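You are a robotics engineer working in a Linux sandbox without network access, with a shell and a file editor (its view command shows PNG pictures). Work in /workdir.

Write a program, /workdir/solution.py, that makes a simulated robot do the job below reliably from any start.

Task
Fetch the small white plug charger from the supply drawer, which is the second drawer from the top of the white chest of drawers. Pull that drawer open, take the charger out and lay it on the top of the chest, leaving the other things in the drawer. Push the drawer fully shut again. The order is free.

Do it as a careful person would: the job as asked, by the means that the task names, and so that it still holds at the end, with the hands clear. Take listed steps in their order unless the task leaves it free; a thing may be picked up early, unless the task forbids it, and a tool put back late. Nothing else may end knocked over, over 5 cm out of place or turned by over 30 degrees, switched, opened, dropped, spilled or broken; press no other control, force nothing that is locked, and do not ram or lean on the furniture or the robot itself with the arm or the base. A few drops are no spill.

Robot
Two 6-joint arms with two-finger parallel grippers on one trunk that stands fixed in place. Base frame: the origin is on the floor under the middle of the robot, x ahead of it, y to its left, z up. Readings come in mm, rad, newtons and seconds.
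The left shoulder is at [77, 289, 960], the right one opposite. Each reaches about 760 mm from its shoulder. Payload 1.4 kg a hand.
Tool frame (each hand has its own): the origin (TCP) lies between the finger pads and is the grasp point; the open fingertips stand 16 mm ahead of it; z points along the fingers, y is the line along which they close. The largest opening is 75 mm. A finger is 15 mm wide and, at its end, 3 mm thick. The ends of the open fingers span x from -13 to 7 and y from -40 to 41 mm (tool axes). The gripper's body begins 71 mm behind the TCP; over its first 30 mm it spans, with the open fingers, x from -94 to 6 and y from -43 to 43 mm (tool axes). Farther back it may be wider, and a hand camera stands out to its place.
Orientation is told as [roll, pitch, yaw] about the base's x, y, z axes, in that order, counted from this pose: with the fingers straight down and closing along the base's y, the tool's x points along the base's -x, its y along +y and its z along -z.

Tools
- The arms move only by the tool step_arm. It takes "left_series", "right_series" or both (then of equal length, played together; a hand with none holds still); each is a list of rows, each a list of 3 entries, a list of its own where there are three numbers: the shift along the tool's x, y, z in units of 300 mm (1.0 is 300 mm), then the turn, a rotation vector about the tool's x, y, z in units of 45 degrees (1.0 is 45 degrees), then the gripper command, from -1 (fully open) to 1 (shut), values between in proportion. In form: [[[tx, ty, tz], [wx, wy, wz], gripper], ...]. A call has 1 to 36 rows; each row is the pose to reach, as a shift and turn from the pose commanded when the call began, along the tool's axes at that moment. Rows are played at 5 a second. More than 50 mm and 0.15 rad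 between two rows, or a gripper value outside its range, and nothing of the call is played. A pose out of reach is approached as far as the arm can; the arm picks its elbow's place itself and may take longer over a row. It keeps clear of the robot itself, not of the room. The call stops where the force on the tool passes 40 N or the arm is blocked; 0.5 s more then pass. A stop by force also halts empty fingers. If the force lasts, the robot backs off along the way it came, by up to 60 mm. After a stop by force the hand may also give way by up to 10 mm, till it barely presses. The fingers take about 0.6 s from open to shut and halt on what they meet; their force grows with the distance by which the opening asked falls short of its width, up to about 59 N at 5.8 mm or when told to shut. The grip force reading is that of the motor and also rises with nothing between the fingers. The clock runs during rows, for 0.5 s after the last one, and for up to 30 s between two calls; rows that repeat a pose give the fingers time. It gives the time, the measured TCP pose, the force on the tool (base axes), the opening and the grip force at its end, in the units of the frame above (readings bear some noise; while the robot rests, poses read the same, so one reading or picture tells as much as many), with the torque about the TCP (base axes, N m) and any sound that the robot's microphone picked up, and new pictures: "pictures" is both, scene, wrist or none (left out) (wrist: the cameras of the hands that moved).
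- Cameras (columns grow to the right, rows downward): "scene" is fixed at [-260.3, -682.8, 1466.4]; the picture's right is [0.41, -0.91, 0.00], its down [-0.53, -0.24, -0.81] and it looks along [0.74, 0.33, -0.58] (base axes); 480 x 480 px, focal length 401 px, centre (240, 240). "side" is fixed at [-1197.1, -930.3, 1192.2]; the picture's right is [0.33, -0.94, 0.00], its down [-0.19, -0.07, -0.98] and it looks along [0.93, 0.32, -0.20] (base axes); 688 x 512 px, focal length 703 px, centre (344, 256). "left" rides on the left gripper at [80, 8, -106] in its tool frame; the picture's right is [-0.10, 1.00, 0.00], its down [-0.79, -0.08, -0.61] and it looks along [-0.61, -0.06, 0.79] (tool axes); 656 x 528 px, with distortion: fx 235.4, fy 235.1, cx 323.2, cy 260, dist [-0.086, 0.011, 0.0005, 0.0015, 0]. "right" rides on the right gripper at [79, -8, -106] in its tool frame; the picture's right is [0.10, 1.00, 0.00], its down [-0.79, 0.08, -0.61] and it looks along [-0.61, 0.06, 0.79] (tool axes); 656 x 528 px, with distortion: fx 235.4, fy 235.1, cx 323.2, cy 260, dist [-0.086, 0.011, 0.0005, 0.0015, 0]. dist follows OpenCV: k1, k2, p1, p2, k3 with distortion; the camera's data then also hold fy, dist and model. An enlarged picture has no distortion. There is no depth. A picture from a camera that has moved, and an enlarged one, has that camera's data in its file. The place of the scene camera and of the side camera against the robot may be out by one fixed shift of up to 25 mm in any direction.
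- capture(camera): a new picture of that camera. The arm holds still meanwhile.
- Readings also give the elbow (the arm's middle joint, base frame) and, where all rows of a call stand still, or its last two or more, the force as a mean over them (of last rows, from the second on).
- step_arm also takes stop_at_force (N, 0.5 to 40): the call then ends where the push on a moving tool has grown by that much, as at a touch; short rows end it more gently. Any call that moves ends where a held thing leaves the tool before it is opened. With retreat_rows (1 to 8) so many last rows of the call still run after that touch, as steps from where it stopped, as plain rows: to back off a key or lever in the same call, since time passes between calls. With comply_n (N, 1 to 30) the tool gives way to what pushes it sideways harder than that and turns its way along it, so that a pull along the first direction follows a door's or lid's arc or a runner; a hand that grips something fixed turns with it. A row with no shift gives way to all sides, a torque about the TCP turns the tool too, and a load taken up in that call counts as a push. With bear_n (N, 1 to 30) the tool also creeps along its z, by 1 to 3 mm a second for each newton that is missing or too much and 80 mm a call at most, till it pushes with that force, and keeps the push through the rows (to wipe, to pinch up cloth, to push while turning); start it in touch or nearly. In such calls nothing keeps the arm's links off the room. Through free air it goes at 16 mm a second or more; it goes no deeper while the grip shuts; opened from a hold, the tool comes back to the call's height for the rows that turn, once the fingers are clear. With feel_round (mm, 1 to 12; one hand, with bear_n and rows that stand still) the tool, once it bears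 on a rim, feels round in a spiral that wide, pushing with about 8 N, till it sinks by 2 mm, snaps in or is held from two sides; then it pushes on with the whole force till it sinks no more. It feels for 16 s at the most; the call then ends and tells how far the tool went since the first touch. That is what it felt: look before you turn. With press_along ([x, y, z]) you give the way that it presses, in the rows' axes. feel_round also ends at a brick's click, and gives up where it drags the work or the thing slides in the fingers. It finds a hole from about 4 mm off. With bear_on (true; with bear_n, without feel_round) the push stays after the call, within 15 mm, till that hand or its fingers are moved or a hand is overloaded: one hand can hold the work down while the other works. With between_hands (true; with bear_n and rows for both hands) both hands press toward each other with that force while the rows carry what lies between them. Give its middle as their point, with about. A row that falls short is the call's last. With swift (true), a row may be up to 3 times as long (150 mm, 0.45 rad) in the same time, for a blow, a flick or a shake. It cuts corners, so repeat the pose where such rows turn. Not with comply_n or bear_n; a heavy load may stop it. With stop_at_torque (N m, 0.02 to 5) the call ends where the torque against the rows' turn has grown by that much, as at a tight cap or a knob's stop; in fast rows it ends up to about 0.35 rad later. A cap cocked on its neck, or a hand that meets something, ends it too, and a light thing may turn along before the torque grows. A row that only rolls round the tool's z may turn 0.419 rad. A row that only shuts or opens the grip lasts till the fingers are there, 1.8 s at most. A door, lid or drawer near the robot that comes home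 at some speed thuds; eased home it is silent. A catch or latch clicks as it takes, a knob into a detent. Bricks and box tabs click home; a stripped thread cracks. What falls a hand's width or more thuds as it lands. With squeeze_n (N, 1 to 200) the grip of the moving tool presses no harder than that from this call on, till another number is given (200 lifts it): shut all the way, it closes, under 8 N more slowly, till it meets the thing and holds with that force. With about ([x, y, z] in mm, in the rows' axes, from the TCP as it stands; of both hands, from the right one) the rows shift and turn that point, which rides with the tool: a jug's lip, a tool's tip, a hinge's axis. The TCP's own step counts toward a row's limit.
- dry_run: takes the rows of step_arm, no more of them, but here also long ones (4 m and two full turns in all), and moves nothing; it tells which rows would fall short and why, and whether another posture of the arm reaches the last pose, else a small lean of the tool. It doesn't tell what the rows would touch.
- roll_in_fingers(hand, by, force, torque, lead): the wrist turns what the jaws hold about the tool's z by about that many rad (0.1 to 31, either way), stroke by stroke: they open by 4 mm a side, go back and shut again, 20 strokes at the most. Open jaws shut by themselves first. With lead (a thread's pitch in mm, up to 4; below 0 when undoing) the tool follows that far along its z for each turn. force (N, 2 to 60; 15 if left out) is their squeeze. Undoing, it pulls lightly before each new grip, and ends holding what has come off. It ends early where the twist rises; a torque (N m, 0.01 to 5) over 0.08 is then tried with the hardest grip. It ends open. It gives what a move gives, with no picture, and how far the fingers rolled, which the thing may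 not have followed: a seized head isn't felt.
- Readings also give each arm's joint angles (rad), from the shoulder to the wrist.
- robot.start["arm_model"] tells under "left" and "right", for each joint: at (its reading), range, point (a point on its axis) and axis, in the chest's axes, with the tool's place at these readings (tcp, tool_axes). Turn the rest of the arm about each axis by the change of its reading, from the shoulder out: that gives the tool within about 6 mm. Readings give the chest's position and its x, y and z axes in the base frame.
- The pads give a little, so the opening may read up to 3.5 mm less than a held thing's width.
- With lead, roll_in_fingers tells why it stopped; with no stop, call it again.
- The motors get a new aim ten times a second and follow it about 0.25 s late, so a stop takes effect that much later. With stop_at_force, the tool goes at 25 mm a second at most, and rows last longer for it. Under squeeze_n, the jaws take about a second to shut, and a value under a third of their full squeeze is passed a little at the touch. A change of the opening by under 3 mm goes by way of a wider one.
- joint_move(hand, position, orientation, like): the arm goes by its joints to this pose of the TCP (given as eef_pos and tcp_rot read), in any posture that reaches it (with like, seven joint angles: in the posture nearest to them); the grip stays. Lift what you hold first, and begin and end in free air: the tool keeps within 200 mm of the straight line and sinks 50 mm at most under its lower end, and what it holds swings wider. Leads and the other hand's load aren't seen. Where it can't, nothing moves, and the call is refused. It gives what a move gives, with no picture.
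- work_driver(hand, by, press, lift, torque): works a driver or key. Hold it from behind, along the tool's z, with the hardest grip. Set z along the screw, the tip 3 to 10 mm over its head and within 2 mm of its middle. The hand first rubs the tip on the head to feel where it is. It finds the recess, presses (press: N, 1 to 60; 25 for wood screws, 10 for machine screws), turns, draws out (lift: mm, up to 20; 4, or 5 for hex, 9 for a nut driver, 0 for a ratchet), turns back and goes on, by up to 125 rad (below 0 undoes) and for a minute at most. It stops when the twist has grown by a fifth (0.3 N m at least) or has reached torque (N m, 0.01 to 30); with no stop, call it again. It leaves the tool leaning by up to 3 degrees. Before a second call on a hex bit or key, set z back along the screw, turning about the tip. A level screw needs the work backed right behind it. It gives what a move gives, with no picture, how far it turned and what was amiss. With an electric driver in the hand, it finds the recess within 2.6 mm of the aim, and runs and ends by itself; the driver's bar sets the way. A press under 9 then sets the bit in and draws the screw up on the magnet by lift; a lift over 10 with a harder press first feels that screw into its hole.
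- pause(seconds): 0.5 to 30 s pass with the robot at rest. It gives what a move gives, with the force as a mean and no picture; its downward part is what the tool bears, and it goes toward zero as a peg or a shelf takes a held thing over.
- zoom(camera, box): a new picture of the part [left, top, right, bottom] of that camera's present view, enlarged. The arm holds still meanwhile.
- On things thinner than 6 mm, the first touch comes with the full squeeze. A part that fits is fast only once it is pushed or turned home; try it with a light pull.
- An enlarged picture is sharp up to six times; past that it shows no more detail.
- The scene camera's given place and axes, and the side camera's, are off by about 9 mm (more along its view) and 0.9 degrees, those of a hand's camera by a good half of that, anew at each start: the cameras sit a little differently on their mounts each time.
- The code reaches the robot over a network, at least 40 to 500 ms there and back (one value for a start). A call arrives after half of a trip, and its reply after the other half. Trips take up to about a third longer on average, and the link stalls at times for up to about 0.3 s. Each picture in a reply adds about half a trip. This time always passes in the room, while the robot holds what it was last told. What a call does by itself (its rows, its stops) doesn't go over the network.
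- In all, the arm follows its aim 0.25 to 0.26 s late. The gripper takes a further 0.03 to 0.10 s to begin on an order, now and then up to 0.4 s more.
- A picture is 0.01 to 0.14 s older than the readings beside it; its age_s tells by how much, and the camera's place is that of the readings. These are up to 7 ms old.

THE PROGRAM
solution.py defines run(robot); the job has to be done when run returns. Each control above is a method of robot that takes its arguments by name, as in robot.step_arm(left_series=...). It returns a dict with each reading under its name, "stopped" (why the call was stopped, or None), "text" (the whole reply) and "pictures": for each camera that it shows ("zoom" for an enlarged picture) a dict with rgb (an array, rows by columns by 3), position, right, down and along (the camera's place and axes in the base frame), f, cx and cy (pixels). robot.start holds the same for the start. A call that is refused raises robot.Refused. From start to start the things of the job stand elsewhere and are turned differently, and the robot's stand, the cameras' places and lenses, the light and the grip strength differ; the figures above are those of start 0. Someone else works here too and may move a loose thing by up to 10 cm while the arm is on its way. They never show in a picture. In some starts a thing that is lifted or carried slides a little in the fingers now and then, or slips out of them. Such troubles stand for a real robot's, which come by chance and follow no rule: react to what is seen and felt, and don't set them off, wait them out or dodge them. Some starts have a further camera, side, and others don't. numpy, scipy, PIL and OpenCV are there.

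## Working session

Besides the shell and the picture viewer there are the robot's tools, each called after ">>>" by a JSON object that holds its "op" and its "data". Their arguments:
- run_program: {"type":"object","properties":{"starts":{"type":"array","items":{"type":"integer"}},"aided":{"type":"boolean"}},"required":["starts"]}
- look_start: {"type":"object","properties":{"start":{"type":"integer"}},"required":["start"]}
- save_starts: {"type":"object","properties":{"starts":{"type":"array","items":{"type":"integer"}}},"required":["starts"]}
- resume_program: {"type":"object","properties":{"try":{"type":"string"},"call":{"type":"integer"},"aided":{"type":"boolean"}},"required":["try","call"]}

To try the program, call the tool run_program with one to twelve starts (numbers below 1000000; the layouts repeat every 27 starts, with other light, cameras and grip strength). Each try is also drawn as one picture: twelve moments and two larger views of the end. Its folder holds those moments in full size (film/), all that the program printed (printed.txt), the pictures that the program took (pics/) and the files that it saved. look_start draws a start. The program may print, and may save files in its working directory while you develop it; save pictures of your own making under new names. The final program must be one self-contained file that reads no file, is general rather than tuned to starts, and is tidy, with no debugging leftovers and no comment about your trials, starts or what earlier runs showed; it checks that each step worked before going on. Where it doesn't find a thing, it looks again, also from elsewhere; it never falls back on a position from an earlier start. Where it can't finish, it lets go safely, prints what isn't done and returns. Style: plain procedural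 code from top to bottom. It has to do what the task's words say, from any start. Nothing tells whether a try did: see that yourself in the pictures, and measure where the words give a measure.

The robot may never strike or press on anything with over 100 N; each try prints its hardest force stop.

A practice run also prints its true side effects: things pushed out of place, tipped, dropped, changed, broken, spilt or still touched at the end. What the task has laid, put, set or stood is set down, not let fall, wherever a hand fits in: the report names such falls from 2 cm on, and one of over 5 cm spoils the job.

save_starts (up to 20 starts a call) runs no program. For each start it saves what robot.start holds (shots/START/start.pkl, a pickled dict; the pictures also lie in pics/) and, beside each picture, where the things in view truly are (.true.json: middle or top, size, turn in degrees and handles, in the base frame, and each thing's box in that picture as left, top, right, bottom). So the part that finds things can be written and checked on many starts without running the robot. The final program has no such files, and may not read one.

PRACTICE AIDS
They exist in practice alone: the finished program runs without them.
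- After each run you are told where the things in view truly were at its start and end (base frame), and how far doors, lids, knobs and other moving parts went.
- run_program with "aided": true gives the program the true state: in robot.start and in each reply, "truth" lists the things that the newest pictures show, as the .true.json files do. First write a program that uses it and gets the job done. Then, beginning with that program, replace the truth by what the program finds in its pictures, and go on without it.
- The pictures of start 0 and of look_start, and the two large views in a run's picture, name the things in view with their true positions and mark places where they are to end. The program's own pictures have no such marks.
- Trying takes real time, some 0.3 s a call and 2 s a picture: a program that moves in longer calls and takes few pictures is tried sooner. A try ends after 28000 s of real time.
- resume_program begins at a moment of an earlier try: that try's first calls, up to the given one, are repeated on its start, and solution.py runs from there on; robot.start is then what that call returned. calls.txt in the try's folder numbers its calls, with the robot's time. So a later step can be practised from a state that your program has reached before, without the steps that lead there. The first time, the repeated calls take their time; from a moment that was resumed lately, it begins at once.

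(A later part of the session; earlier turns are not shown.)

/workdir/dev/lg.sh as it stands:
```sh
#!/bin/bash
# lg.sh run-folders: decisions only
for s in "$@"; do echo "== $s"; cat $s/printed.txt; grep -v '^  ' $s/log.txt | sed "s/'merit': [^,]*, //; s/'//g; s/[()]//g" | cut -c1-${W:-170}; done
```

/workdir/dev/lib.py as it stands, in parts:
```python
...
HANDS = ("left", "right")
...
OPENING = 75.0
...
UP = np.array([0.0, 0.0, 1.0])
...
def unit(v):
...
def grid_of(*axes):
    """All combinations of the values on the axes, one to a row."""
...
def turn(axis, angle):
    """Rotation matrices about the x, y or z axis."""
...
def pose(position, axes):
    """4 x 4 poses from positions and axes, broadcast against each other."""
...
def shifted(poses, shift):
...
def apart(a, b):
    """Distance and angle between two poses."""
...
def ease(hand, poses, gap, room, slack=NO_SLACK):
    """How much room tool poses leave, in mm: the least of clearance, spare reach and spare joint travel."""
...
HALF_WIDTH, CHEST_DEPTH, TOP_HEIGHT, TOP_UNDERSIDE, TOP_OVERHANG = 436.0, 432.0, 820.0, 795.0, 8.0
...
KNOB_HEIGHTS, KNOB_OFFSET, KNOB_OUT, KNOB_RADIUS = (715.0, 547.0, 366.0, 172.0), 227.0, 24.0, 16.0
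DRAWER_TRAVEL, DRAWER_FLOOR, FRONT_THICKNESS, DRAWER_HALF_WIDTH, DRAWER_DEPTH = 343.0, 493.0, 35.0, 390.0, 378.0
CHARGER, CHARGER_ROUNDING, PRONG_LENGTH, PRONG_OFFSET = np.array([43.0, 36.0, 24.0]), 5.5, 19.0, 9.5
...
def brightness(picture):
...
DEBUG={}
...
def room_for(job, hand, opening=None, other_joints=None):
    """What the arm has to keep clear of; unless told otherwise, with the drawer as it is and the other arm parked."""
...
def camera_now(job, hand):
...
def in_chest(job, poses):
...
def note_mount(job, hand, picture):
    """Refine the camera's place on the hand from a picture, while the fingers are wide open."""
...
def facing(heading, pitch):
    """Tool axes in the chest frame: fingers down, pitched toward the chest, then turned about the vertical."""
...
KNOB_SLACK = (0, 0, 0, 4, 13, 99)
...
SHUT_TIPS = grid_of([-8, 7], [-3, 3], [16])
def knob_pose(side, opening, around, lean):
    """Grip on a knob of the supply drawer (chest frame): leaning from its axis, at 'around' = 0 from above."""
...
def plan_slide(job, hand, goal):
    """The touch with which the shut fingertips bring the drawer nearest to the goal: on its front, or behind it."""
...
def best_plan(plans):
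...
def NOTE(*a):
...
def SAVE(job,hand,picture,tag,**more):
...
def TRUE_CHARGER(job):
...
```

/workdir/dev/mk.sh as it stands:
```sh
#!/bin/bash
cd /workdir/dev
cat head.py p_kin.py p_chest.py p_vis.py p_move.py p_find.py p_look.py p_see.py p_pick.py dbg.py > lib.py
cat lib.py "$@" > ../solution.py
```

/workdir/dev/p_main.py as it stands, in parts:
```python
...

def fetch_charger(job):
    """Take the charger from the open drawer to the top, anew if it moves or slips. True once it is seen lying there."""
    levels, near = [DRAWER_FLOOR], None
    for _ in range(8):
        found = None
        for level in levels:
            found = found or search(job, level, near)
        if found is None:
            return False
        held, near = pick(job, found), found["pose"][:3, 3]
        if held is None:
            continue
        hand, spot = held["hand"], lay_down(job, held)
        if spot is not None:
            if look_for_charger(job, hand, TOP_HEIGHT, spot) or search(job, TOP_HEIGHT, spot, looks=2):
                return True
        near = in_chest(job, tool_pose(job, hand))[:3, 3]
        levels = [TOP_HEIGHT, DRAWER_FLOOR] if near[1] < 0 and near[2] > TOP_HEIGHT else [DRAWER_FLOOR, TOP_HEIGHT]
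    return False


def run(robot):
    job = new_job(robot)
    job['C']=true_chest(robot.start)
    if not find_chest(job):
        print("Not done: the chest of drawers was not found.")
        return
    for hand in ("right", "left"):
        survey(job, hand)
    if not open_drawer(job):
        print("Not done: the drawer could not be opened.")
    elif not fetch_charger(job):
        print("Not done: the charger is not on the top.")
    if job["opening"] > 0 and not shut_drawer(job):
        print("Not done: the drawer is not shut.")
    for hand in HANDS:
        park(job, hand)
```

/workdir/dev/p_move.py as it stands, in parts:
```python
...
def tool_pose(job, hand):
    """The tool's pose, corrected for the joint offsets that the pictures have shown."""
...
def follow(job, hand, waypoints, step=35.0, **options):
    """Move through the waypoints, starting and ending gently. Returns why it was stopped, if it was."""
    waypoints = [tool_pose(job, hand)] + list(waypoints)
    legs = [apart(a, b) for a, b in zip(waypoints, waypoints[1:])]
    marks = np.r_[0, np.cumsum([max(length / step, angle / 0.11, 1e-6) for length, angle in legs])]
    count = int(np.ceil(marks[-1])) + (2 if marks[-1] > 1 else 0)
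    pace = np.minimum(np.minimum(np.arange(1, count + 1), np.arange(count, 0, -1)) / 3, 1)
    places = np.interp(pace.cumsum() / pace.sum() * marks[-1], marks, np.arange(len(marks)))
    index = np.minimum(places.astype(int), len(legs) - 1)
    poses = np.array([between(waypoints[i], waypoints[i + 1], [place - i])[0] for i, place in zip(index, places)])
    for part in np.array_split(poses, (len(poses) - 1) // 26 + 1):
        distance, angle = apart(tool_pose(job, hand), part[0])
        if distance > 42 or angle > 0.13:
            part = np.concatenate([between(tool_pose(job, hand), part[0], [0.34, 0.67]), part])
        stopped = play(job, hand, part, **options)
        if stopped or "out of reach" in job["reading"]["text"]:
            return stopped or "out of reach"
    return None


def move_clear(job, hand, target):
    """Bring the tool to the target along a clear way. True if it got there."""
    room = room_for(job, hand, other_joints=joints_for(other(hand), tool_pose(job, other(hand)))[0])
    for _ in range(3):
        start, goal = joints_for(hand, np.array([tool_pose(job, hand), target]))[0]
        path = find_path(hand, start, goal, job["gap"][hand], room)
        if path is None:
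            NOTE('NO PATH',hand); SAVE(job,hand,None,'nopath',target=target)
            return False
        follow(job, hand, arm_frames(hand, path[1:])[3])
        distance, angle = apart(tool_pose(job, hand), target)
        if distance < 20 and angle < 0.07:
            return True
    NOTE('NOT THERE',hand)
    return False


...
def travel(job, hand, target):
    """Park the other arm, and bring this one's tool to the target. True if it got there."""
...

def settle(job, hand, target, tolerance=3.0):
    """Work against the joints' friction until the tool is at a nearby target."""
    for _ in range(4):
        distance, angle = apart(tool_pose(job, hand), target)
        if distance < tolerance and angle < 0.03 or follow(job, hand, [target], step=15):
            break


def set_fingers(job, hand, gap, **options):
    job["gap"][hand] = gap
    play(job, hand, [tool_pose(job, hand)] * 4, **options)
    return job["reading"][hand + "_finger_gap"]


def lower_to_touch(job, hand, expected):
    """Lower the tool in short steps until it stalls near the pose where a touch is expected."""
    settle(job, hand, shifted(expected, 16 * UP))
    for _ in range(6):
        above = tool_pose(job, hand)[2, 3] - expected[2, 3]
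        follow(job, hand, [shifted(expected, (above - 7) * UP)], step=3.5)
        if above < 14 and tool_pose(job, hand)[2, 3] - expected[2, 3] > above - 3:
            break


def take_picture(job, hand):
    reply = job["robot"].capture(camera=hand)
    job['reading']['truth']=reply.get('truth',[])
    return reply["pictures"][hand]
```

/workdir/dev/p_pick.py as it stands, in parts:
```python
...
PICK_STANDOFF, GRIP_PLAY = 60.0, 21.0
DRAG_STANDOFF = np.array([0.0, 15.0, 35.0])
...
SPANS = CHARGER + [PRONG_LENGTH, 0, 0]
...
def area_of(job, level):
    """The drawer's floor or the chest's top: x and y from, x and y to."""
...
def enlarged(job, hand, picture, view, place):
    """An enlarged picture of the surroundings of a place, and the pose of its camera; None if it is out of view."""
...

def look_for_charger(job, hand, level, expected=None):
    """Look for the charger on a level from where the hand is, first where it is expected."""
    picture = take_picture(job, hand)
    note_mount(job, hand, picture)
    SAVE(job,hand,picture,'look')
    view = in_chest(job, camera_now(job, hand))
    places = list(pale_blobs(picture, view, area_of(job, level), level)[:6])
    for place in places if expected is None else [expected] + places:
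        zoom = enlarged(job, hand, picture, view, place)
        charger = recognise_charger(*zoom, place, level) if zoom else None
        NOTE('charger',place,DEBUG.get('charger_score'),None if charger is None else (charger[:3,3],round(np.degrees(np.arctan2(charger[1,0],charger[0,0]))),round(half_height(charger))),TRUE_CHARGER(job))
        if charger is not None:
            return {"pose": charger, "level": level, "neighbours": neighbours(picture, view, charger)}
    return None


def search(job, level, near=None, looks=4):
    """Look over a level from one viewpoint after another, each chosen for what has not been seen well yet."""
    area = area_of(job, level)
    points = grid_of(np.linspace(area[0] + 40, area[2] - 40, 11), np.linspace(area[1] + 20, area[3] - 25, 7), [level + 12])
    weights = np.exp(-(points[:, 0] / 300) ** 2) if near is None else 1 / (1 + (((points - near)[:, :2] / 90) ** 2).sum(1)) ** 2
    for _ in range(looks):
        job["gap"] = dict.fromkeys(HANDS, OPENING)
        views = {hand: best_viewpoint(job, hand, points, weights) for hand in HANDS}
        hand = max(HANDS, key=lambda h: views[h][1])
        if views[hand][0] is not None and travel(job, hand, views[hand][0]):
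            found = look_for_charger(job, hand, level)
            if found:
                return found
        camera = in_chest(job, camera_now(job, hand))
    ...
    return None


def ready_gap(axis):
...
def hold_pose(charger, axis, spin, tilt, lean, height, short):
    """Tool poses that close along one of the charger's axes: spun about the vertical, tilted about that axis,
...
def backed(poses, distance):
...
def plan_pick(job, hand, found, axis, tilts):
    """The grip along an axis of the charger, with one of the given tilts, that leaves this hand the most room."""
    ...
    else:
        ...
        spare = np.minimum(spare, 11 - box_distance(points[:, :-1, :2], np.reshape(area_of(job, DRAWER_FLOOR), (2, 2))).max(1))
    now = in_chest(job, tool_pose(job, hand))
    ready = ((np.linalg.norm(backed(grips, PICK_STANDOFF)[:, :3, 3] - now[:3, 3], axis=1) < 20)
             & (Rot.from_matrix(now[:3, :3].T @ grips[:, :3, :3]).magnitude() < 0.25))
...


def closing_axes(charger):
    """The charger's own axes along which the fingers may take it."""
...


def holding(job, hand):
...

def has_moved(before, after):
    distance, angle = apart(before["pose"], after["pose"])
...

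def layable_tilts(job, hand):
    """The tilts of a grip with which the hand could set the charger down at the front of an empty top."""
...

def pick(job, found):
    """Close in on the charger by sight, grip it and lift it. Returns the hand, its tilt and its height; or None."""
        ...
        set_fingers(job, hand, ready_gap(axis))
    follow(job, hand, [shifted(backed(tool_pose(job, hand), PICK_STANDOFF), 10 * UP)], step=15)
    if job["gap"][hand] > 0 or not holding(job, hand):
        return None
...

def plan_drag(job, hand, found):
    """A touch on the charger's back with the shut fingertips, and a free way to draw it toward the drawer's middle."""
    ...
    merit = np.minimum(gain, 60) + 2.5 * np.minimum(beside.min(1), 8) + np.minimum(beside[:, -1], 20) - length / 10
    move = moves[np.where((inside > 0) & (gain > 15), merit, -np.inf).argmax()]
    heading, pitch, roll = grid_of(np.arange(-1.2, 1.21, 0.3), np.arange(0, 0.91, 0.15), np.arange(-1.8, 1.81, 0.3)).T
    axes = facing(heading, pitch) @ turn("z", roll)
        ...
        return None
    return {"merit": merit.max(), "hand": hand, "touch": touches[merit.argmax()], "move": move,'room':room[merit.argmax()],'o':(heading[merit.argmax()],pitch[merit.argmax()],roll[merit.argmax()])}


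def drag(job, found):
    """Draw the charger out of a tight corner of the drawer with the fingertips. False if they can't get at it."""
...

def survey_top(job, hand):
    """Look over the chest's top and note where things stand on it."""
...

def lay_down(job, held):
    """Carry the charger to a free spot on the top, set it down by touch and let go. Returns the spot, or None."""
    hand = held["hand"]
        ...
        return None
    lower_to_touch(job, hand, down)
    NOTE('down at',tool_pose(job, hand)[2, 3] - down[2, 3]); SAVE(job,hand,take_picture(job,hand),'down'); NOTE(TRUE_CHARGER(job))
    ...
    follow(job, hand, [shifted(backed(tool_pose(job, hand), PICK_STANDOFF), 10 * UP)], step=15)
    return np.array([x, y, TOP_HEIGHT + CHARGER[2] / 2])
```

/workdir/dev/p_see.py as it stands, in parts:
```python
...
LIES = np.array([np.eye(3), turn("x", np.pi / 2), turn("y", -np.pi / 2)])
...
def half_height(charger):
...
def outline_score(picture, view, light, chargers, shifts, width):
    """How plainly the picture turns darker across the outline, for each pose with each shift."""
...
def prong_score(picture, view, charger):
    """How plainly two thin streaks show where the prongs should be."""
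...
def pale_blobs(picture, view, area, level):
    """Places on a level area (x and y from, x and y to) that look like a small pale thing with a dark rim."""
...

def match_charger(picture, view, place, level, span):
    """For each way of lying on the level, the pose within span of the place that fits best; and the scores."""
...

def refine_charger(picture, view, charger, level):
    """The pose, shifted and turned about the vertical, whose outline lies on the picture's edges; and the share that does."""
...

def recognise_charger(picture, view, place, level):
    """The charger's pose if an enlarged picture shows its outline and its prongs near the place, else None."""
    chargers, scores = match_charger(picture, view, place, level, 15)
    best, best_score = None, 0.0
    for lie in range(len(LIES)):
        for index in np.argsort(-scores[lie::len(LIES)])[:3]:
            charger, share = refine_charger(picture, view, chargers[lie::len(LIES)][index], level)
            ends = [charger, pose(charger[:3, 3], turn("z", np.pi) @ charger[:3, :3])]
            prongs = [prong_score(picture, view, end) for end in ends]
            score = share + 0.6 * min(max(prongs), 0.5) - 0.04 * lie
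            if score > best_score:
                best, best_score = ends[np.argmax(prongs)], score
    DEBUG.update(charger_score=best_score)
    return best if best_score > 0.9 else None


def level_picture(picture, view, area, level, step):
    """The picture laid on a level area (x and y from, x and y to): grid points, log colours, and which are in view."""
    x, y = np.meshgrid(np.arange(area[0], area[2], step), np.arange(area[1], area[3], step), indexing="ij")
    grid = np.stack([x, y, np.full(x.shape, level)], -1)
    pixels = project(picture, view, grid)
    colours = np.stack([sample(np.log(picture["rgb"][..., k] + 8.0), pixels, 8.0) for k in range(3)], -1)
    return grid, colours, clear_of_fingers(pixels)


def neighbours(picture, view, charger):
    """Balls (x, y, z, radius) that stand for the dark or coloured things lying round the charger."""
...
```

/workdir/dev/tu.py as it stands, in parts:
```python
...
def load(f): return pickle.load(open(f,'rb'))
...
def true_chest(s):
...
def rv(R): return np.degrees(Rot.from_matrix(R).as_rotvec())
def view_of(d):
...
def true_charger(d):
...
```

```bash
cd /workdir/dev; ./lg.sh ../runs/011_start0 ../runs/012_start13 ../runs/012_start6; ls ../runs/012_start13 ../runs/011_start0; tail -30 ../runs/013_start6/log.txt
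```

```text
== ../runs/011_start0
plan {hand: left, side: 1, around: np.float640.3490658503988659, leans: np.float640.5934119456780721, np.float640.6457718232379019, to: np.float64343.0, room: np.float642
knob [-2.  0. -2.] 1.0
opening 343.0 343.0
charger [ 31.5 164.5 508. ] 1.3 array[ 31.6, 163.9, 501.2], -106, 12 array[ 31.6, 161.8, 505. ], -106.0, 0
pick plan {hand: right, grip: [1.0, 0.0, 0.0, 0.0, 4.0, 0.0], ready: 0.0, room: 36.89, beside: 24.07}
charger [ 31.6 163.9 501.2] 1.3 array[ 34.5, 161.9, 505.7], -106, 12 array[ 31.6, 161.8, 505. ], -106.0, 0
pick plan {hand: right, grip: [1.0, 0.0, 0.0, -0.1, 9.0, 0.0], ready: 1.0, room: 43.92, beside: 5.58}
charger [ 34.5 161.9 505.7] 1.3 array[ 33.4, 162.1, 505.9], -107, 12 array[ 31.6, 161.8, 505. ], -106.0, 0
gripped 35.5 array[ 31.6, 161.8, 505. ], -106.0, 0
lay [150.  -55.   51.6  24. ] 27.62 {hand: right, tilt: np.float640.0, height: np.float6427.8533044575928, axis: 1}
charger [150. -55. 832.] 1.22 array[161.8, -61.5, 831.5], -40, 12 array[160.2, -57.7, 832. ], -39.0, 0
plan {hand: left, away: array[ 0, 35,  0], to: np.float640.0, room: np.float6431.222852811101696} [345.   17.9 585. ]
slide felt 1.19 True
== ../runs/012_start13
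Not done: the drawer is not shut.
plan {hand: right, side: -1, around: -0.5235987755982988, leans: 0.5934119456780721, 0.6457718232379019, to: 128.625, room: 26.958395675102622}
opening 0.0 0.0
plan {hand: right, side: 1, around: 0.3490658503988659, leans: 0.5934119456780721, 0.7504915783575618, to: 300.125, room: 11.184576472095422}
knob [ 1.  0. -3.] 1.01
opening 299.36 291.4
plan {hand: right, away: [  0, -25,  70], to: 343.0, room: 29.444718699599782}
slide felt 358.07 True
opening 343.0 343.0
charger [159.    8.5 508. ] 1.25 [158.7,  11.4, 507.2], -50, 12 [155.1,  10.8, 505. ], -50.0, 0
pick plan {hand: right, grip: [1.0, -0.42, 0.84, 0.0, 4.0, 11.0], ready: 0.0, room: 12.04, beside: 28.46}
charger [158.7  11.4 507.2] 0.94 [155.8,   9.2, 507.4], 133, 12 [155.1,  10.8, 505. ], -50.0, 0
pick plan None
charger [160.5  10.  508. ] 1.3 [159.7,  12.3, 509.4], -50, 12 [155.1,  10.8, 505. ], -50.0, 0
pick plan {hand: right, grip: [1.0, 0.0, 0.84, -0.3, 4.0, 11.0], ready: 0.0, room: 11.29, beside: 13.64}
charger [159.7  12.3 509.4] 0.88 None [155.1,  10.8, 505. ], -50.0, 0
charger [177.  -18.5 508. ] 0.67 None [155.1,  10.8, 505. ], -50.0, 0
charger [163.5 161.5 508. ] 0.82 None [155.1,  10.8, 505. ], -50.0, 0
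charger [220.5 152.5 508. ] 0.87 None [155.1,  10.8, 505. ], -50.0, 0
charger [108.   20.5 508. ] 0.45 None [155.1,  10.8, 505. ], -50.0, 0
charger [169.5 122.5 508. ] 0.8 None [155.1,  10.8, 505. ], -50.0, 0
charger [315.   86.5 508. ] 0.68 None [155.1,  10.8, 505. ], -50.0, 0
charger [160.5  10.  508. ] 1.3 [160.4,  12.1, 509.4], -50, 12 [155.1,  10.8, 505. ], -50.0, 0
pick plan {hand: right, grip: [1.0, 0.0, 0.84, -0.3, 4.0, 11.0], ready: 0.0, room: 11.15, beside: 13.65}
charger [160.4  12.1 509.4] 0.93 [148.6,  30.4, 515.2], -137, 12 [155.1,  10.8, 505. ], -50.0, 0
pick plan {hand: right, grip: [1.0, 0.42, 0.84, 0.0, 4.0, 11.0], ready: 0.0, room: 17.78, beside: 30.82}
charger [148.6  30.4 515.2] 1.2 [159.1,  19.2, 505. ], -50, 12 [155.1,  10.8, 505. ], -50.0, 0
pick plan {hand: right, grip: [1.0, -0.21, 0.84, 0.0, 4.0, 11.0], ready: 0.0, room: 14.04, beside: 13.51}
charger [159.1  19.2 505. ] 0.97 [155.3,   8.7, 507.2], -46, 12 [155.1,  10.8, 505. ], -50.0, 0
pick plan None
charger [160.5  10.  508. ] 1.3 [160. ,  12.6, 509.9], -50, 12 [155.1,  10.8, 505. ], -50.0, 0
pick plan {hand: right, grip: [1.0, 0.0, 0.84, -0.3, 4.0, 11.0], ready: 0.0, room: 11.58, beside: 13.66}
charger [160.   12.6 509.9] 0.9 None [155.1,  10.8, 505. ], -50.0, 0
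charger [181.5 -26.  508. ] 0.72 None [155.1,  10.8, 505. ], -50.0, 0
charger [105.  22. 508.] 0.54 None [155.1,  10.8, 505. ], -50.0, 0
charger [219.  161.5 508. ] 0.88 None [155.1,  10.8, 505. ], -50.0, 0
charger [163.5 163.  508. ] 0.82 None [155.1,  10.8, 505. ], -50.0, 0
charger [168.  131.5 508. ] 0.82 None [155.1,  10.8, 505. ], -50.0, 0
charger [315.   83.5 508. ] 0.57 None [155.1,  10.8, 505. ], -50.0, 0
charger [160.5  10.  508. ] 1.3 [160.4,  12.6, 509.8], -50, 12 [155.1,  10.8, 505. ], -50.0, 0
pick plan {hand: right, grip: [1.0, 0.0, 0.84, -0.3, 4.0, 11.0], ready: 0.0, room: 11.6, beside: 13.67}
charger [160.4  12.6 509.8] 0.93 [148.8,  31.3, 515.3], -138, 12 [155.1,  10.8, 505. ], -50.0, 0
pick plan {hand: right, grip: [1.0, 0.42, 0.84, 0.0, 4.0, 11.0], ready: 0.0, room: 17.69, beside: 29.92}
charger [148.8  31.3 515.3] 1.2 [158.6,  18.8, 504.9], -50, 12 [155.1,  10.8, 505. ], -50.0, 0
pick plan {hand: right, grip: [1.0, -0.21, 0.84, 0.0, 4.0, 11.0], ready: 0.0, room: 13.93, beside: 13.19}
charger [158.6  18.8 504.9] 0.97 [156.8,   8.9, 507.1], 133, 12 [155.1,  10.8, 505. ], -50.0, 0
pick plan {hand: right, grip: [1.0, 2.72, 0.84, 0.0, 4.0, 11.0], ready: 1.0, room: 11.06, beside: 25.01}
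charger [156.8   8.9 507.1] 1.07 [156.1,   8.2, 506.9], 132, 12 [155.1,  10.8, 505. ], -50.0, 0
gripped 35.7 [152.2,   3.9, 505. ], -69.0, 0
lay [180. -70.   0.  48.] 48.43 {hand: right, tilt: 0.8377580409572782, height: 19.87501566818736, axis: 1}
down at -0.18
[181.1, -88.1, 832. ], -86.0, 1
charger [180. -70. 832.] 0.61 None [180.4, -87.4, 832. ], -86.0, 0
charger [ 137. -234.  835.] 0.61 None [180.4, -87.4, 832. ], -86.0, 0
charger [ 189.5 -255.   835. ] 0.61 None [180.4, -87.4, 832. ], -86.0, 0
charger [ 383.  -133.5  835. ] 0.22 None [180.4, -87.4, 832. ], -86.0, 0
charger [  66.5 -118.5  835. ] 0.71 None [180.4, -87.4, 832. ], -86.0, 0
charger [ 417.5 -246.   835. ] 0.71 None [180.4, -87.4, 832. ], -86.0, 0
charger [  95. -192.  835.] 0.43 None [180.4, -87.4, 832. ], -86.0, 0
charger [183.5 -94.5 835. ] 1.3 [182.7, -92.7, 832.6], -86, 12 [180.4, -87.4, 832. ], -86.0, 0
plan None None
== ../runs/012_start6
Not done: the charger is not on the top.
plan {hand: left, side: 1, around: 0.3490658503988659, leans: 0.5934119456780721, 0.6457718232379019, to: 343.0, room: 26.958395675102565}
knob [-2.  0. -3.] 1.01
opening 343.0 342.9
charger [ 18.   1. 508.] 1.27 [ 18.6,   3.3, 505.6], 65, 12 [ 20. ,   3.4, 505. ], 65.0, 0
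pick plan {hand: left, grip: [1.0, 3.56, 0.84, 0.0, 9.0, 11.0], ready: 0.0, room: 11.26, beside: 32.39}
charger [ 18.6   3.3 505.6] 1.18 [ 16.7,   4.9, 507.1], 66, 12 [ 20. ,   3.4, 505. ], 65.0, 0
pick plan {hand: left, grip: [1.0, 3.35, 0.84, 0.0, 4.0, 11.0], ready: 1.0, room: 11.16, beside: 26.77}
charger [ 16.7   4.9 507.1] 1.0 [ 17.6,   2.4, 506.3], 67, 12 [ 20. ,   3.4, 505. ], 65.0, 0
gripped 0.1 [ 21.5, -18. , 505. ], 96.0, 0
charger [ 21.  -18.5 508. ] 1.27 [ 22.4, -19.1, 506.8], 96, 12 [ 21.5, -18. , 505. ], 96.0, 0
pick plan None
charger [ 21. -17. 508.] 1.25 [ 22.2, -20.2, 504.7], 96, 12 [ 21.5, -18. , 505. ], 96.0, 0
pick plan None
charger [ 19.5 -18.5 508. ] 1.27 [ 21.3, -19.8, 505.8], 96, 12 [ 21.5, -18. , 505. ], 96.0, 0
pick plan None
charger [ 19.5 -18.5 508. ] 1.3 [ 19.4, -21. , 504.8], 96, 12 [ 21.5, -18. , 505. ], 96.0, 0
pick plan None
charger [ 18.  -18.5 508. ] 1.25 [ 18.5, -20. , 506.4], 96, 12 [ 21.5, -18. , 505. ], 96.0, 0
pick plan None
charger [ 16.5 -18.5 508. ] 1.27 [ 18. , -20.4, 506. ], 96, 12 [ 21.5, -18. , 505. ], 96.0, 0
pick plan None
charger [ 16.5 -18.5 508. ] 1.27 [ 18. , -20.4, 506.6], 96, 12 [ 21.5, -18. , 505. ], 96.0, 0
pick plan None
plan {hand: left, away: [ 0, 35,  0], to: 0.0, room: 31.689036722889114} [345.   17.9 585. ]
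slide felt -0.76 True
../runs/011_start0:
01_front.pkl
02_front.pkl
03_front.pkl
04_front.pkl
05_front.pkl
06_front.pkl
07_front.pkl
08_knob.pkl
09_atknob.pkl
10_pulled.pkl
11_look.pkl
12_zoom.pkl
13_look.pkl
14_zoom.pkl
15_look.pkl
16_zoom.pkl
17_gripped.pkl
18_top.pkl
19_look.pkl
20_zoom.pkl
calls.txt
film
film.png
log.txt
pics
printed.txt
solution.py

../runs/012_start13:
01_front.pkl
02_front.pkl
03_front.pkl
04_front.pkl
05_front.pkl
06_front.pkl
07_front.pkl
08_knob.pkl
09_atknob.pkl
10_pulled.pkl
11_look.pkl
12_zoom.pkl
13_look.pkl
14_zoom.pkl
15_look.pkl
16_zoom.pkl
17_look.pkl
18_zoom.pkl
19_zoom.pkl
20_zoom.pkl
21_zoom.pkl
22_zoom.pkl
23_zoom.pkl
24_zoom.pkl
25_look.pkl
26_zoom.pkl
27_look.pkl
28_zoom.pkl
29_look.pkl
30_zoom.pkl
31_look.pkl
32_zoom.pkl
33_look.pkl
34_zoom.pkl
35_look.pkl
36_zoom.pkl
37_zoom.pkl
38_zoom.pkl
39_zoom.pkl
40_zoom.pkl
41_zoom.pkl
42_zoom.pkl
43_look.pkl
44_zoom.pkl
45_look.pkl
46_zoom.pkl
47_look.pkl
48_zoom.pkl
49_look.pkl
50_zoom.pkl
51_look.pkl
52_zoom.pkl
53_gripped.pkl
54_top.pkl
55_down.pkl
56_look.pkl
57_zoom.pkl
58_zoom.pkl
59_zoom.pkl
60_zoom.pkl
61_look.pkl
62_zoom.pkl
calls.txt
film
film.png
log.txt
pics
printed.txt
solution.py
charger [ 21.  -18.5 508. ] 1.25 (([ 22.2, -19.6, 506.1]), 96, 12) (([ 21.5, -18. , 505. ]), 96.0, 0)
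drag {'merit': (17.0), 'hand': 'right', 'move': ([16.8, 62.8,  0. ]), 'room': (36.20887892891032), 'o': ((2.220446049250313e-16), (0.8999999999999999), (-1.8))}
  l t90.2 n24 [ 302.1  569.2 1031.8] err [-2.3 -0.1  6.3] 0.8 F [2.5, -0.5, 3.3] gap 74.8  
  r t95.6 n19 [ 23.7   2.  569. ] err [2.  3.4 2.3] 0.8 F [-3.0, -1.5, 5.6] gap 0.1  
  r t97.0 n4 [ 19.9 -14.2 548. ] err [ 0.2 -0.2  0.2] 0.2 F [-1.8, -1.9, 3.9] gap 0.1  
  r t98.5 n5 [ 19.7 -14.2 541.1] err [ 0.1 -0.4  0.2] 0.2 F [-2.9, -1.4, 3.7] gap 0.1  
  r t100.1 n5 [ 20.2 -15.1 534.8] err [ 1.  -0.6  0.7] 0.2 F [-2.1, -1.7, 3.8] gap 0.1  
  r t101.7 n5 [ 19.4 -14.3 529.8] err [-0.1 -0.6  1.9] 0.2 F [-2.8, -2.2, 4.3] gap 0.1  
  r t103.2 n5 [ 24.7 -16.9 528.3] err [5.5 1.3 5.5] 1.4 F [-2.7, -2.2, 7.1] gap 0.1  
(([ 21.5, -18. , 505. ]), 96.0, 0)
  r t106.9 n15 [ 41.1  39.9 528.1] err [ 4.  -4.4 -0.2] 1.9 F [-0.7, -4.6, 8.0] gap 0.1  
(([ 34.2,  36.6, 505. ]), 100.0, 0)
  r t108.6 n5 [ 28.6  59.9 544.2] err [-12.3  -5.5 -18.8] 2.7 F [3.2, 4.1, -5.7] gap 0.1  
  r t116.7 n22 [-126.1  146.4 1027.6] err [ 4.1 -1.8  2.2] 0.8 F [0.8, 3.9, 2.4] gap 75.1  
  l t122.2 n23 [ 29.5 108.2 778.9] err [9.8 2.1 3.9] 1.5 F [-7.0, 9.2, 0.7] gap 74.8  
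charger [ 22.5  46.  508. ] 1.25 (([ 22.3,  45.2, 503.6]), 101, 12) (([ 25.1,  48.6, 505. ]), 101.0, 0)
```

View /workdir/start0/pics/000_scene.png

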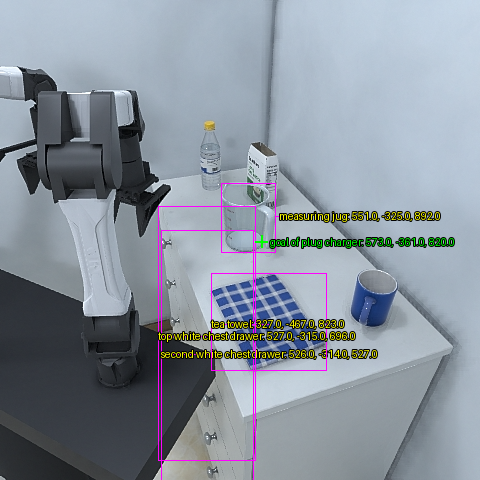

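```bash
cd /workdir/dev; cp -r /workdir/dev /workdir/dev_bak1; python - <<'E'
import re
s=open('p_see.py').read()
a=s.index('def match_charger'); b=s.index('def refine_charger')
s=s[:a]+'''def match_charger(picture, view, place, axes, level):
    """For each of the orientations, the pose near a place on the level that fits the picture best; and the scores."""
    pixel = np.linalg.norm(place - view[:3, 3]) / picture["f"]
    width = max(1.2 * pixel, 1.6)
    light = ndi.gaussian_filter(brightness(picture), 0.5 * width / pixel)
    chargers = pose(place * [1, 1, 0], axes)
    chargers[:, 2, 3] = level + half_height(chargers)
    steps = np.arange(-15, 15.1, 1.5)
    sight = unit(place - view[:3, 3])
    first = unit(np.cross(sight, [0.6, 0.8, 0.0]))
    shifts = grid_of(steps, steps) @ np.array([first, np.cross(sight, first)])
    scores = outline_score(picture, view, light, chargers, shifts, width)
    return shifted(chargers, shifts[scores.argmax(1)]), scores.max(1)


'''+s[b:]
a=s.index('def recognise_charger'); b=s.index('def level_picture')
s=s[:a]+'''def recognise_charger(picture, view, place, level):
    """The charger's likeliest pose near a place in an enlarged picture, and how well its outline and prongs show."""
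    best, best_score = None, -np.inf
    for rarity, lie in enumerate(LIES):
        chargers, scores = match_charger(picture, view, place, turn("z", np.radians(np.arange(0, 180, 7.5))) @ lie, level)
        for index in np.argsort(-scores)[:3]:
            charger, share = refine_charger(picture, view, chargers[index], level)
            ends = [charger, pose(charger[:3, 3], turn("z", np.pi) @ charger[:3, :3])]
            prongs = [prong_score(picture, view, end) for end in ends]
            score = share + 0.6 * min(max(prongs), 0.5) - 0.04 * rarity
            if score > best_score:
                best, best_score = ends[np.argmax(prongs)], score
    return best, best_score


def track_charger(picture, view, charger, level):
    """The charger's pose as an enlarged picture shows it, if it still lies about as it did; else None."""
    axes = turn("z", np.radians([-5, 0, 5])) @ charger[:3, :3]
    fits = [refine_charger(picture, view, guess, level) for guess in match_charger(picture, view, charger[:3, 3], axes, level)[0]]
    seen, share = max(fits, key=lambda fit: fit[1])
    DEBUG.update(share=share)
    return seen if share > 0.55 else None


'''+s[b:]
open('p_see.py','w').write(s)
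E
./mk.sh p_main.py; cat > t_trk.py <<'E'
from tu import *
for f in sorted(sum([glob.glob(f'../runs/{r}/*zoom.pkl') for r in sys.argv[1:]],[])):
    d=load(f); d['C']=d['job']['C']; T=true_charger(d); v=view_of(d)
    if T is None: continue
    level=TOP_HEIGHT if d['place'][2]>700 else DRAWER_FLOOR
    off=np.linalg.norm((d['place']-T[:3,3])[:2])
    g=pose(d['place'] if off>25 else T[:3,3]+[3,-3,0],turn('z',0.03)@T[:3,:3])
    c=track_charger(d['picture'],v,g,level)
    el=np.degrees(np.arcsin(unit(v[:3,3]-T[:3,3])[2]))
    print(f[8:],'off %3d el %2d dist %3d'%(off,el,np.linalg.norm(v[:3,3]-T[:3,3])),round(DEBUG['share'],2),None if c is None else (c[:3,3]-T[:3,3],rv(c[:3,:3]@T[:3,:3].T)[2].round()))
E
python t_trk.py 011_start0 012_start13 012_start6 | sed 's/array//; s/np.float64//'
```

```text
011_start0/12_zoom.pkl off   2 el 74 dist 386 1.0 (([ 0. ,  2.1, -3.7]), (-1.0))
011_start0/14_zoom.pkl off   2 el 63 dist 186 1.0 (([2.8, 0.2, 0.9]), (-1.0))
011_start0/16_zoom.pkl off   2 el 63 dist 172 1.0 (([1.8, 0.3, 1. ]), (-1.0))
011_start0/20_zoom.pkl off  10 el 47 dist 210 1.0 (([ 1.6, -3.9, -0.6]), (0.0))
012_start13/12_zoom.pkl off   4 el 58 dist 448 0.98 (([3.6, 0.8, 2.4]), (-0.0))
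012_start13/14_zoom.pkl off   3 el 18 dist 209 0.75 (([ 1. , -2.3,  2.2]), (2.0))
012_start13/16_zoom.pkl off   5 el 58 dist 420 1.0 (([4.7, 1.3, 4.1]), (0.0))
012_start13/18_zoom.pkl off   4 el 21 dist 209 0.88 (([-1.6,  3.9,  5.4]), (1.0))
012_start13/19_zoom.pkl off  36 el 21 dist 209 0.55 None
012_start13/20_zoom.pkl off 150 el 21 dist 209 0.32 None
012_start13/21_zoom.pkl off 156 el 21 dist 209 0.62 (([ 52.8, 150.1,  20.9]), (-34.0))
012_start13/22_zoom.pkl off  48 el 21 dist 209 0.42 None
012_start13/23_zoom.pkl off 112 el 21 dist 209 0.38 None
012_start13/24_zoom.pkl off 176 el 21 dist 209 0.22 None
012_start13/26_zoom.pkl off   5 el 58 dist 423 1.0 (([5.3, 1. , 3.8]), (0.0))
012_start13/28_zoom.pkl off   5 el 21 dist 212 0.78 (([-2.5,  4.6,  5.4]), (-0.0))
012_start13/30_zoom.pkl off  20 el 18 dist 229 0.9 (([4.2, 8.6, 0. ]), (-0.0))
012_start13/32_zoom.pkl off   9 el 16 dist 218 0.78 (([ 0.1, -1.9,  2.3]), (4.0))
012_start13/34_zoom.pkl off   5 el 58 dist 421 1.0 (([5. , 1.3, 4.1]), (0.0))
012_start13/36_zoom.pkl off   5 el 20 dist 210 0.85 (([-2.4,  4.5,  5.4]), (-0.0))
012_start13/37_zoom.pkl off  45 el 20 dist 210 0.6 (([ 15.6, -28.5,  -4.7]), (2.0))
012_start13/38_zoom.pkl off  51 el 20 dist 210 0.3 None
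012_start13/39_zoom.pkl off 163 el 20 dist 210 0.42 None
012_start13/40_zoom.pkl off 152 el 20 dist 210 0.48 None
012_start13/41_zoom.pkl off 121 el 20 dist 210 0.55 None
012_start13/42_zoom.pkl off 175 el 20 dist 210 0.15 None
012_start13/44_zoom.pkl off   5 el 58 dist 424 1.0 (([5.3, 1.7, 4.6]), (-0.0))
012_start13/46_zoom.pkl off   5 el 21 dist 211 0.82 (([-2.4,  4.8,  5.4]), (1.0))
012_start13/48_zoom.pkl off  21 el 18 dist 228 0.9 (([3.7, 8.3, 0. ]), (1.0))
012_start13/50_zoom.pkl off   8 el 16 dist 217 0.75 (([ 1.9, -2.6,  1.9]), (1.0))
012_start13/52_zoom.pkl off   2 el 14 dist 187 0.78 (([ 0.8, -1.8,  2. ]), (3.0))
012_start13/57_zoom.pkl off  17 el 16 dist 210 0.72 (([ 3.1, -5.8,  0.9]), (-0.0))
012_start13/58_zoom.pkl off 207 el 16 dist 210 0.28 None
012_start13/59_zoom.pkl off 118 el 16 dist 210 0.5 None
012_start13/60_zoom.pkl off 134 el 16 dist 210 0.38 None
012_start13/62_zoom.pkl off   7 el 58 dist 299 1.0 (([ 2.4, -5.3,  0.5]), (-0.0))
012_start6/12_zoom.pkl off   3 el 53 dist 444 0.95 (([-1.5, -0. ,  0.7]), (0.0))
012_start6/14_zoom.pkl off   1 el 20 dist 192 0.9 (([-3.3,  1.8,  2.2]), (-0.0))
012_start6/16_zoom.pkl off   3 el 14 dist 168 0.72 (([-2.8,  1.6,  1.9]), (1.0))
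012_start6/19_zoom.pkl off   0 el 57 dist 425 0.98 (([ 0.9, -1.7,  1.1]), (1.0))
012_start6/21_zoom.pkl off   1 el 58 dist 416 0.95 (([ 0.8, -2. ,  0.1]), (0.0))
012_start6/23_zoom.pkl off   2 el 57 dist 413 0.98 (([-0.2, -1.9,  0.7]), (0.0))
012_start6/25_zoom.pkl off   2 el 57 dist 409 1.0 (([-2.1, -1.9,  1.4]), (0.0))
012_start6/27_zoom.pkl off   3 el 57 dist 411 0.95 (([-3. , -2.4,  0.8]), (-0.0))
012_start6/29_zoom.pkl off   5 el 58 dist 413 0.98 (([-3.5, -2.3,  1.1]), (-0.0))
012_start6/31_zoom.pkl off   5 el 58 dist 413 0.98 (([-3.5, -2.6,  1.1]), (-0.0))
```

```bash
cd /workdir/dev; sed -i 's/share > 0.55/share > 0.65/' p_see.py; python - <<'E'
s=open('p_move.py').read()
a=s.index('def settle'); b=s.index('def set_fingers')
s=s[:a]+'''def settle(job, hand, target, step=15.0):
    """Work against the joints' friction until the tool is at a nearby target or is held up. Returns how far off it is."""
    before = np.inf
    for _ in range(4):
        distance, angle = apart(tool_pose(job, hand), target)
        if distance < 3 and angle < 0.03 or distance > max(0.8 * before, 9) or follow(job, hand, [target], step=step):
            break
        before = distance
    return apart(tool_pose(job, hand), target)[0]


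'''+s[b:]
a=s.index('def lower_to_touch'); b=s.index('def take_picture')
s=s[:a]+'''def lower_to_touch(job, hand, expected, steps):
    """Lower the tool in short steps toward the pose where a touch is expected. True if it stalled on something."""
    settle(job, hand, shifted(expected, 16 * UP))
    for _ in range(steps):
        above = tool_pose(job, hand)[2, 3] - expected[2, 3]
        follow(job, hand, [shifted(expected, (above - 7) * UP)], step=3.5)
        if above < 14 and tool_pose(job, hand)[2, 3] - expected[2, 3] > above - 3:
            return True
    return False


'''+s[b:]
open('p_move.py','w').write(s)

s=open('p_pick.py').read()
a=s.index('def look_for_charger'); b=s.index('def search')
s=s[:a]+'''def look(job, hand):
    """A new picture from the hand's camera, and that camera's pose in the chest frame."""
    picture = take_picture(job, hand)
    note_mount(job, hand, picture)
    SAVE(job,hand,picture,'look')
    return picture, in_chest(job, camera_now(job, hand))


def look_for_charger(job, hand, level):
    """Look for the charger on a level from where the hand is. Returns its pose, its level and its neighbours; or None."""
    picture, view = look(job, hand)
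    for place in pale_blobs(picture, view, area_of(job, level), level)[:6]:
        zoom = enlarged(job, hand, picture, view, place)
        charger, score = recognise_charger(*zoom, place, level) if zoom else (None, 0.0)
        NOTE('charger',place,score,None if score<0.9 else (charger[:3,3],round(np.degrees(np.arctan2(charger[1,0],charger[0,0]))),round(half_height(charger))),TRUE_CHARGER(job))
        if score > 0.98:
            return {"pose": charger, "level": level, "neighbours": neighbours(picture, view, charger)}
    return None


def look_again(job, hand, found):
    """Refine the charger's pose from where the hand is now. False if it no longer lies there."""
    zoom = enlarged(job, hand, *look(job, hand), found["pose"][:3, 3])
    charger = track_charger(*zoom, found["pose"], found["level"]) if zoom else None
    NOTE('again',DEBUG.get('share'),None if charger is None else (charger[:3,3],round(np.degrees(np.arctan2(charger[1,0],charger[0,0])))),TRUE_CHARGER(job))
    if charger is None or apart(charger, found["pose"])[0] > 20:
        return False
    found["pose"] = charger
    return True


'''+s[b:]
a=s.index('    now = in_chest(job, tool_pose(job, hand))\n    ready'); b=s.index('def closing_axes')
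s=s[:a]+'''    easy = (spare > 15) & (np.abs(tilt) < 0.55) & (beside.min(1) > 0)
    merit = (np.minimum(spare, 28) + 1.5 * np.minimum(beside.min(1), 6) + 30 * easy - 0.8 * height
             - 10 * np.abs(tilt - 0.2) - 25 * np.abs(spin) - 45 * np.abs(lean) - 0.4 * short - 20 * (axis == 0))
    k = np.where(spare > 11, merit, -np.inf).argmax()
    grip = (axis, spin[k] + flip[k], tilt[k], lean[k], height[k], short[k])
    return {"merit": merit[k], "hand": hand, "grip": grip, "easy": easy[k],'room':spare[k],'beside':beside[k].min()} if spare[k] > 11 else None


'''+s[b:]
a=s.index('def has_moved'); b=s.index('def layable_tilts')
s=s[:a]+s[b:]
a=s.index('def pick('); b=s.index('def plan_drag')
s=s[:a]+'''def choose_grip(job, found):
    tilts = {hand: layable_tilts(job, hand) for hand in HANDS}
    return best_plan(plan_pick(job, hand, found, axis, tilts[hand])
                     for hand in HANDS if tilts[hand] for axis in closing_axes(found["pose"]))


def pick(job, found, plan):
    """Close in on the charger by sight, grip it and lift it. Returns how it is held, or None if it is not."""
    hand, axis = plan["hand"], plan["grip"][0]

    def grip_pose():
        return job["chest"] @ hold_pose(found["pose"], *plan["grip"])

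    job["gap"][hand] = OPENING
    if not travel(job, hand, backed(grip_pose(), PICK_STANDOFF)) or not look_again(job, hand, found):
        return None
    job["gap"][hand] = ready_gap(axis)
    settle(job, hand, backed(grip_pose(), 34))
    if look_again(job, hand, found) and settle(job, hand, grip_pose(), step=5) < 7:
        gap = set_fingers(job, hand, 0.0, squeeze_n=40)
        SAVE(job,hand,take_picture(job,hand),'gripped'); NOTE('gripped',gap,TRUE_CHARGER(job))
        if not CHARGER[axis] - 5 < gap < SPANS[axis] + 3:
            set_fingers(job, hand, ready_gap(axis))
    height = tool_pose(job, hand)[2, 3] - (found["pose"][2, 3] - half_height(found["pose"]))
    settle(job, hand, shifted(backed(grip_pose(), PICK_STANDOFF), 10 * UP))
    if job["gap"][hand] > 0 or not holding(job, hand):
        return None
    return {"hand": hand, "tilt": plan["grip"][2], "height": height, "axis": axis}


'''+s[b:]
s=s.replace('''    move = moves[np.where((inside > 0) & (gain > 15), merit, -np.inf).argmax()]
''','''    usable = (inside > 0) & (gain > 15) & (beside.min(1) > -6)
    if not usable.any():
        return None
    move = moves[np.where(usable, merit, -np.inf).argmax()]
''')
s=s.replace('''    return {"merit": merit.max(), "hand": hand, "touch": touches[merit.argmax()], "move": move,''','''    return {"merit": merit.max(), "hand": hand, "touch": touches[merit.argmax()], "move": move,'beside':beside[np.where(usable, merit0, -np.inf).argmax()].min(),''')
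s=s.replace("    usable = (inside > 0)","    merit0=merit\n    usable = (inside > 0)")
a=s.index('def drag('); b=s.index('def survey_top')
s=s[:a]+'''def drag(job, found, plan):
    """Draw the charger out of a tight corner of the drawer with the shut fingertips."""
    hand, planned_for = plan["hand"], found["pose"][:3, 3]
    move, standoff = job["chest"][:3, :3] @ plan["move"], job["chest"][:3, :3] @ DRAG_STANDOFF
    job["gap"][hand] = 0.0
    if not travel(job, hand, shifted(job["chest"] @ plan["touch"], standoff)) or not look_again(job, hand, found):
        return
    touch = job["chest"] @ shifted(plan["touch"], (found["pose"][:3, 3] - planned_for) * [1, 1, 0])
    if lower_to_touch(job, hand, touch, steps=5) and tool_pose(job, hand)[2, 3] > touch[2, 3] - 12:
        now = tool_pose(job, hand)
        SAVE(job,hand,take_picture(job,hand),'touch'); NOTE('touch',now[2,3]-touch[2,3],TRUE_CHARGER(job))
        follow(job, hand, [shifted(now, move)], step=5, bear_n=3, press_along=list(map(float, -now[2, :3])))
        SAVE(job,hand,take_picture(job,hand),'dragged'); NOTE('dragged',TRUE_CHARGER(job))
    now = tool_pose(job, hand)
    follow(job, hand, [shifted(now, 20 * UP)], step=10)
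    settle(job, hand, shifted(now, standoff))


'''+s[b:]
s=s.replace("lower_to_touch(job, hand, down)","lower_to_touch(job, hand, down, steps=7)")
s=s.replace('''    follow(job, hand, [shifted(backed(tool_pose(job, hand), PICK_STANDOFF), 10 * UP)], step=15)
    return np.array''','''    settle(job, hand, shifted(backed(tool_pose(job, hand), PICK_STANDOFF), 10 * UP))
    return np.array''')
open('p_pick.py','w').write(s)

s=open('p_main.py').read()
a=s.index('def fetch_charger'); b=s.index('def run(')
s=s[:a]+'''def fetch_charger(job):
    """Take the charger from the open drawer to the top, anew if it moves or slips. True once it is seen lying there."""
    levels, near, drags, laid = [DRAWER_FLOOR], None, 0, False
    for _ in range(12):
        found = search(job, levels[0], near) or (search(job, levels[1]) if levels[1:] else None)
        if found is None:
            return False
        on_top, near = found["level"] == TOP_HEIGHT, found["pose"][:3, 3]
        if on_top and laid:
            return True
        levels, laid, plan = sorted(levels, key=lambda level: level != found["level"]), False, choose_grip(job, found)
        NOTE('pick plan',plan and {k:np.round(np.array(v,float),2).tolist() if k!='hand' else v for k,v in plan.items()})
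        if not on_top and drags < 4 and (plan is None or not plan["easy"]):
            pull_out = best_plan(plan_drag(job, hand, found) for hand in HANDS)
            NOTE('drag',pull_out and {k:np.round(np.array(v,float),2).tolist() if k!='hand' else v for k,v in pull_out.items() if k!='touch'})
            if pull_out:
                drag(job, found, pull_out)
                drags += 1
                continue
        if plan is None:
            return on_top
        held = pick(job, found, plan)
        if held:
            laid = lay_down(job, held)
            near = in_chest(job, tool_pose(job, held["hand"]))[:3, 3]
            levels = [TOP_HEIGHT, DRAWER_FLOOR] if laid else [DRAWER_FLOOR, TOP_HEIGHT]
    return False


'''+s[b:]
open('p_main.py','w').write(s)

s=open('p_pick.py').read()
a=s.index('def lay_down')
t=s[a:].replace('return None','return False').replace('return np.array([x, y, TOP_HEIGHT + CHARGER[2] / 2])','return True').replace('Returns the spot, or None.','True if that was done.')
open('p_pick.py','w').write(s[:a]+t)
E
./mk.sh p_main.py; cat > t_push.py <<'E'
from tu import *
d=load('../runs/012_start13/62_zoom.pkl'); job=d['job']; job['offsets']={h:np.zeros(6) for h in HANDS}
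for L in range(27):
    job['chest']=true_chest(L); job['opening']=343.
    t=time.time(); print(L,[ (h[0],p and (round(p['to']),round(p['room']),p['touch'][:3,3].round().tolist())) for h in HANDS for p in [plan_slide(job,h,0.)]],round(time.time()-t,1))
E
python t_push.py
```

```text
0 [('l', (0, 28, [315.0, 18.0, 585.0])), ('r', None)] 0.6
1 [('l', (43, 28, [285.0, 18.0, 585.0])), ('r', None)] 0.4
2 [('l', (43, 25, [285.0, 18.0, 585.0])), ('r', None)] 0.4
3 [('l', (0, 28, [315.0, 18.0, 585.0])), ('r', None)] 0.5
4 [('l', (43, 25, [285.0, 18.0, 585.0])), ('r', None)] 0.5
5 [('l', (0, 28, [315.0, 18.0, 585.0])), ('r', None)] 0.5
6 [('l', (0, 28, [315.0, 18.0, 585.0])), ('r', None)] 0.5
7 [('l', (0, 28, [315.0, 18.0, 585.0])), ('r', None)] 0.5
8 [('l', (43, 25, [285.0, 18.0, 585.0])), ('r', None)] 0.4
9 [('l', (0, 28, [315.0, 18.0, 585.0])), ('r', None)] 0.5
10 [('l', (0, 22, [285.0, 18.0, 585.0])), ('r', None)] 0.6
11 [('l', (0, 28, [315.0, 18.0, 585.0])), ('r', None)] 0.5
12 [('l', (0, 28, [315.0, 18.0, 585.0])), ('r', None)] 0.5
13 [('l', (86, 11, [345.0, 17.0, 585.0])), ('r', None)] 0.3
14 [('l', (0, 26, [315.0, 18.0, 585.0])), ('r', None)] 0.4
15 [('l', (43, 28, [285.0, 18.0, 585.0])), ('r', None)] 0.4
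16 [('l', (43, 25, [285.0, 18.0, 585.0])), ('r', None)] 0.5
17 [('l', (0, 28, [315.0, 18.0, 585.0])), ('r', None)] 0.5
18 [('l', (0, 28, [315.0, 18.0, 585.0])), ('r', None)] 0.5
19 [('l', (0, 28, [315.0, 18.0, 585.0])), ('r', None)] 0.5
20 [('l', (0, 26, [315.0, 18.0, 585.0])), ('r', None)] 0.4
21 [('l', (0, 28, [315.0, 18.0, 585.0])), ('r', None)] 0.5
22 [('l', (0, 28, [315.0, 18.0, 585.0])), ('r', None)] 0.5
23 [('l', (0, 26, [315.0, 18.0, 585.0])), ('r', None)] 0.4
24 [('l', (0, 28, [315.0, 18.0, 585.0])), ('r', None)] 0.5
25 [('l', (0, 28, [315.0, 18.0, 585.0])), ('r', None)] 0.5
26 [('l', (0, 28, [315.0, 18.0, 585.0])), ('r', None)] 0.5
```

```bash
cd /workdir/dev; cat > t_push2.py <<'E'
from tu import *
d=load('../runs/012_start13/62_zoom.pkl'); job=d['job']; job['offsets']={h:np.zeros(6) for h in HANDS}
np.set_printoptions(precision=2)
for L in (13,2,10):
    job['chest']=true_chest(L); job['opening']=343.; print(L,job['chest'][:3,3])
    for hand in HANDS:
        across=[x for x in np.arange(-405,406,30) if abs(abs(x)-KNOB_OFFSET)>55]
        G=grid_of(across,[505,545,585,610],np.radians(np.arange(-90,91,15)),np.radians(np.arange(10,71,5))); x,z,ar,le=G.T
        axes=knob_pose(0,0,ar,le)[:,:3,:3]; y=-(axes[:,1]@SHUT_TIPS.T).min(1); T=pose(np.c_[x,y,z],axes)
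        r=[ease(hand,job['chest']@shifted(T,s),0.,room_for(job,hand,o),KNOB_SLACK) for s,o in (([0,343+35,0],343),([0,343,0],343),([0,280,0],280))]
        r=np.min(r,0); k=r.argmax(); print(hand,'lean',G[k],r[k].round())
        G=grid_of(across,[622],np.arange(-1.8,1.81,0.3),np.arange(-0.3,0.9,0.15),np.arange(-1.8,1.81,0.3)); x,z,h,p,ro=G.T
        axes=facing(h,p)@turn('z',ro); y=-(axes[:,1]@SHUT_TIPS.T).min(1); T=pose(np.c_[x,y,z],axes)
        r=[ease(hand,job['chest']@shifted(T,s),0.,room_for(job,hand,o),KNOB_SLACK) for s,o in (([0,343+20,50],343),([0,343+20,0],343),([0,343,0],343),([0,280,0],280))]
        r=np.min(r,0); k=r.argmax(); print(hand,'above',G[k],r[k].round())
E
python t_push2.py
```

```text
13 [ 352.47 -422.47    0.  ]
left lean [375.   610.     0.     0.87] 43.0
left above [345.   622.    -0.3    0.75  -0.3 ] 49.0
right lean [315.   610.     0.     1.22] 35.0
right above [345.   622.     0.3    0.75   0.  ] 46.0
2 [ 458.47 -246.47    0.  ]
left lean [345.   610.     0.     0.52] 52.0
left above [285.   622.     0.     0.75   0.  ] 51.0
right lean [-15.   610.     0.52   1.22] 23.0
right above [165.  622.    0.6   0.6   0. ] 40.0
10 [ 458.47 -175.47    0.  ]
left lean [315.   610.     0.     0.44] 55.0
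left above [285.   622.     0.     0.75   0.  ] 51.0
right lean [165.   610.    -0.52   1.22] 7.0
right above [105.  622.    1.5   0.3  -0.6] 32.0
```

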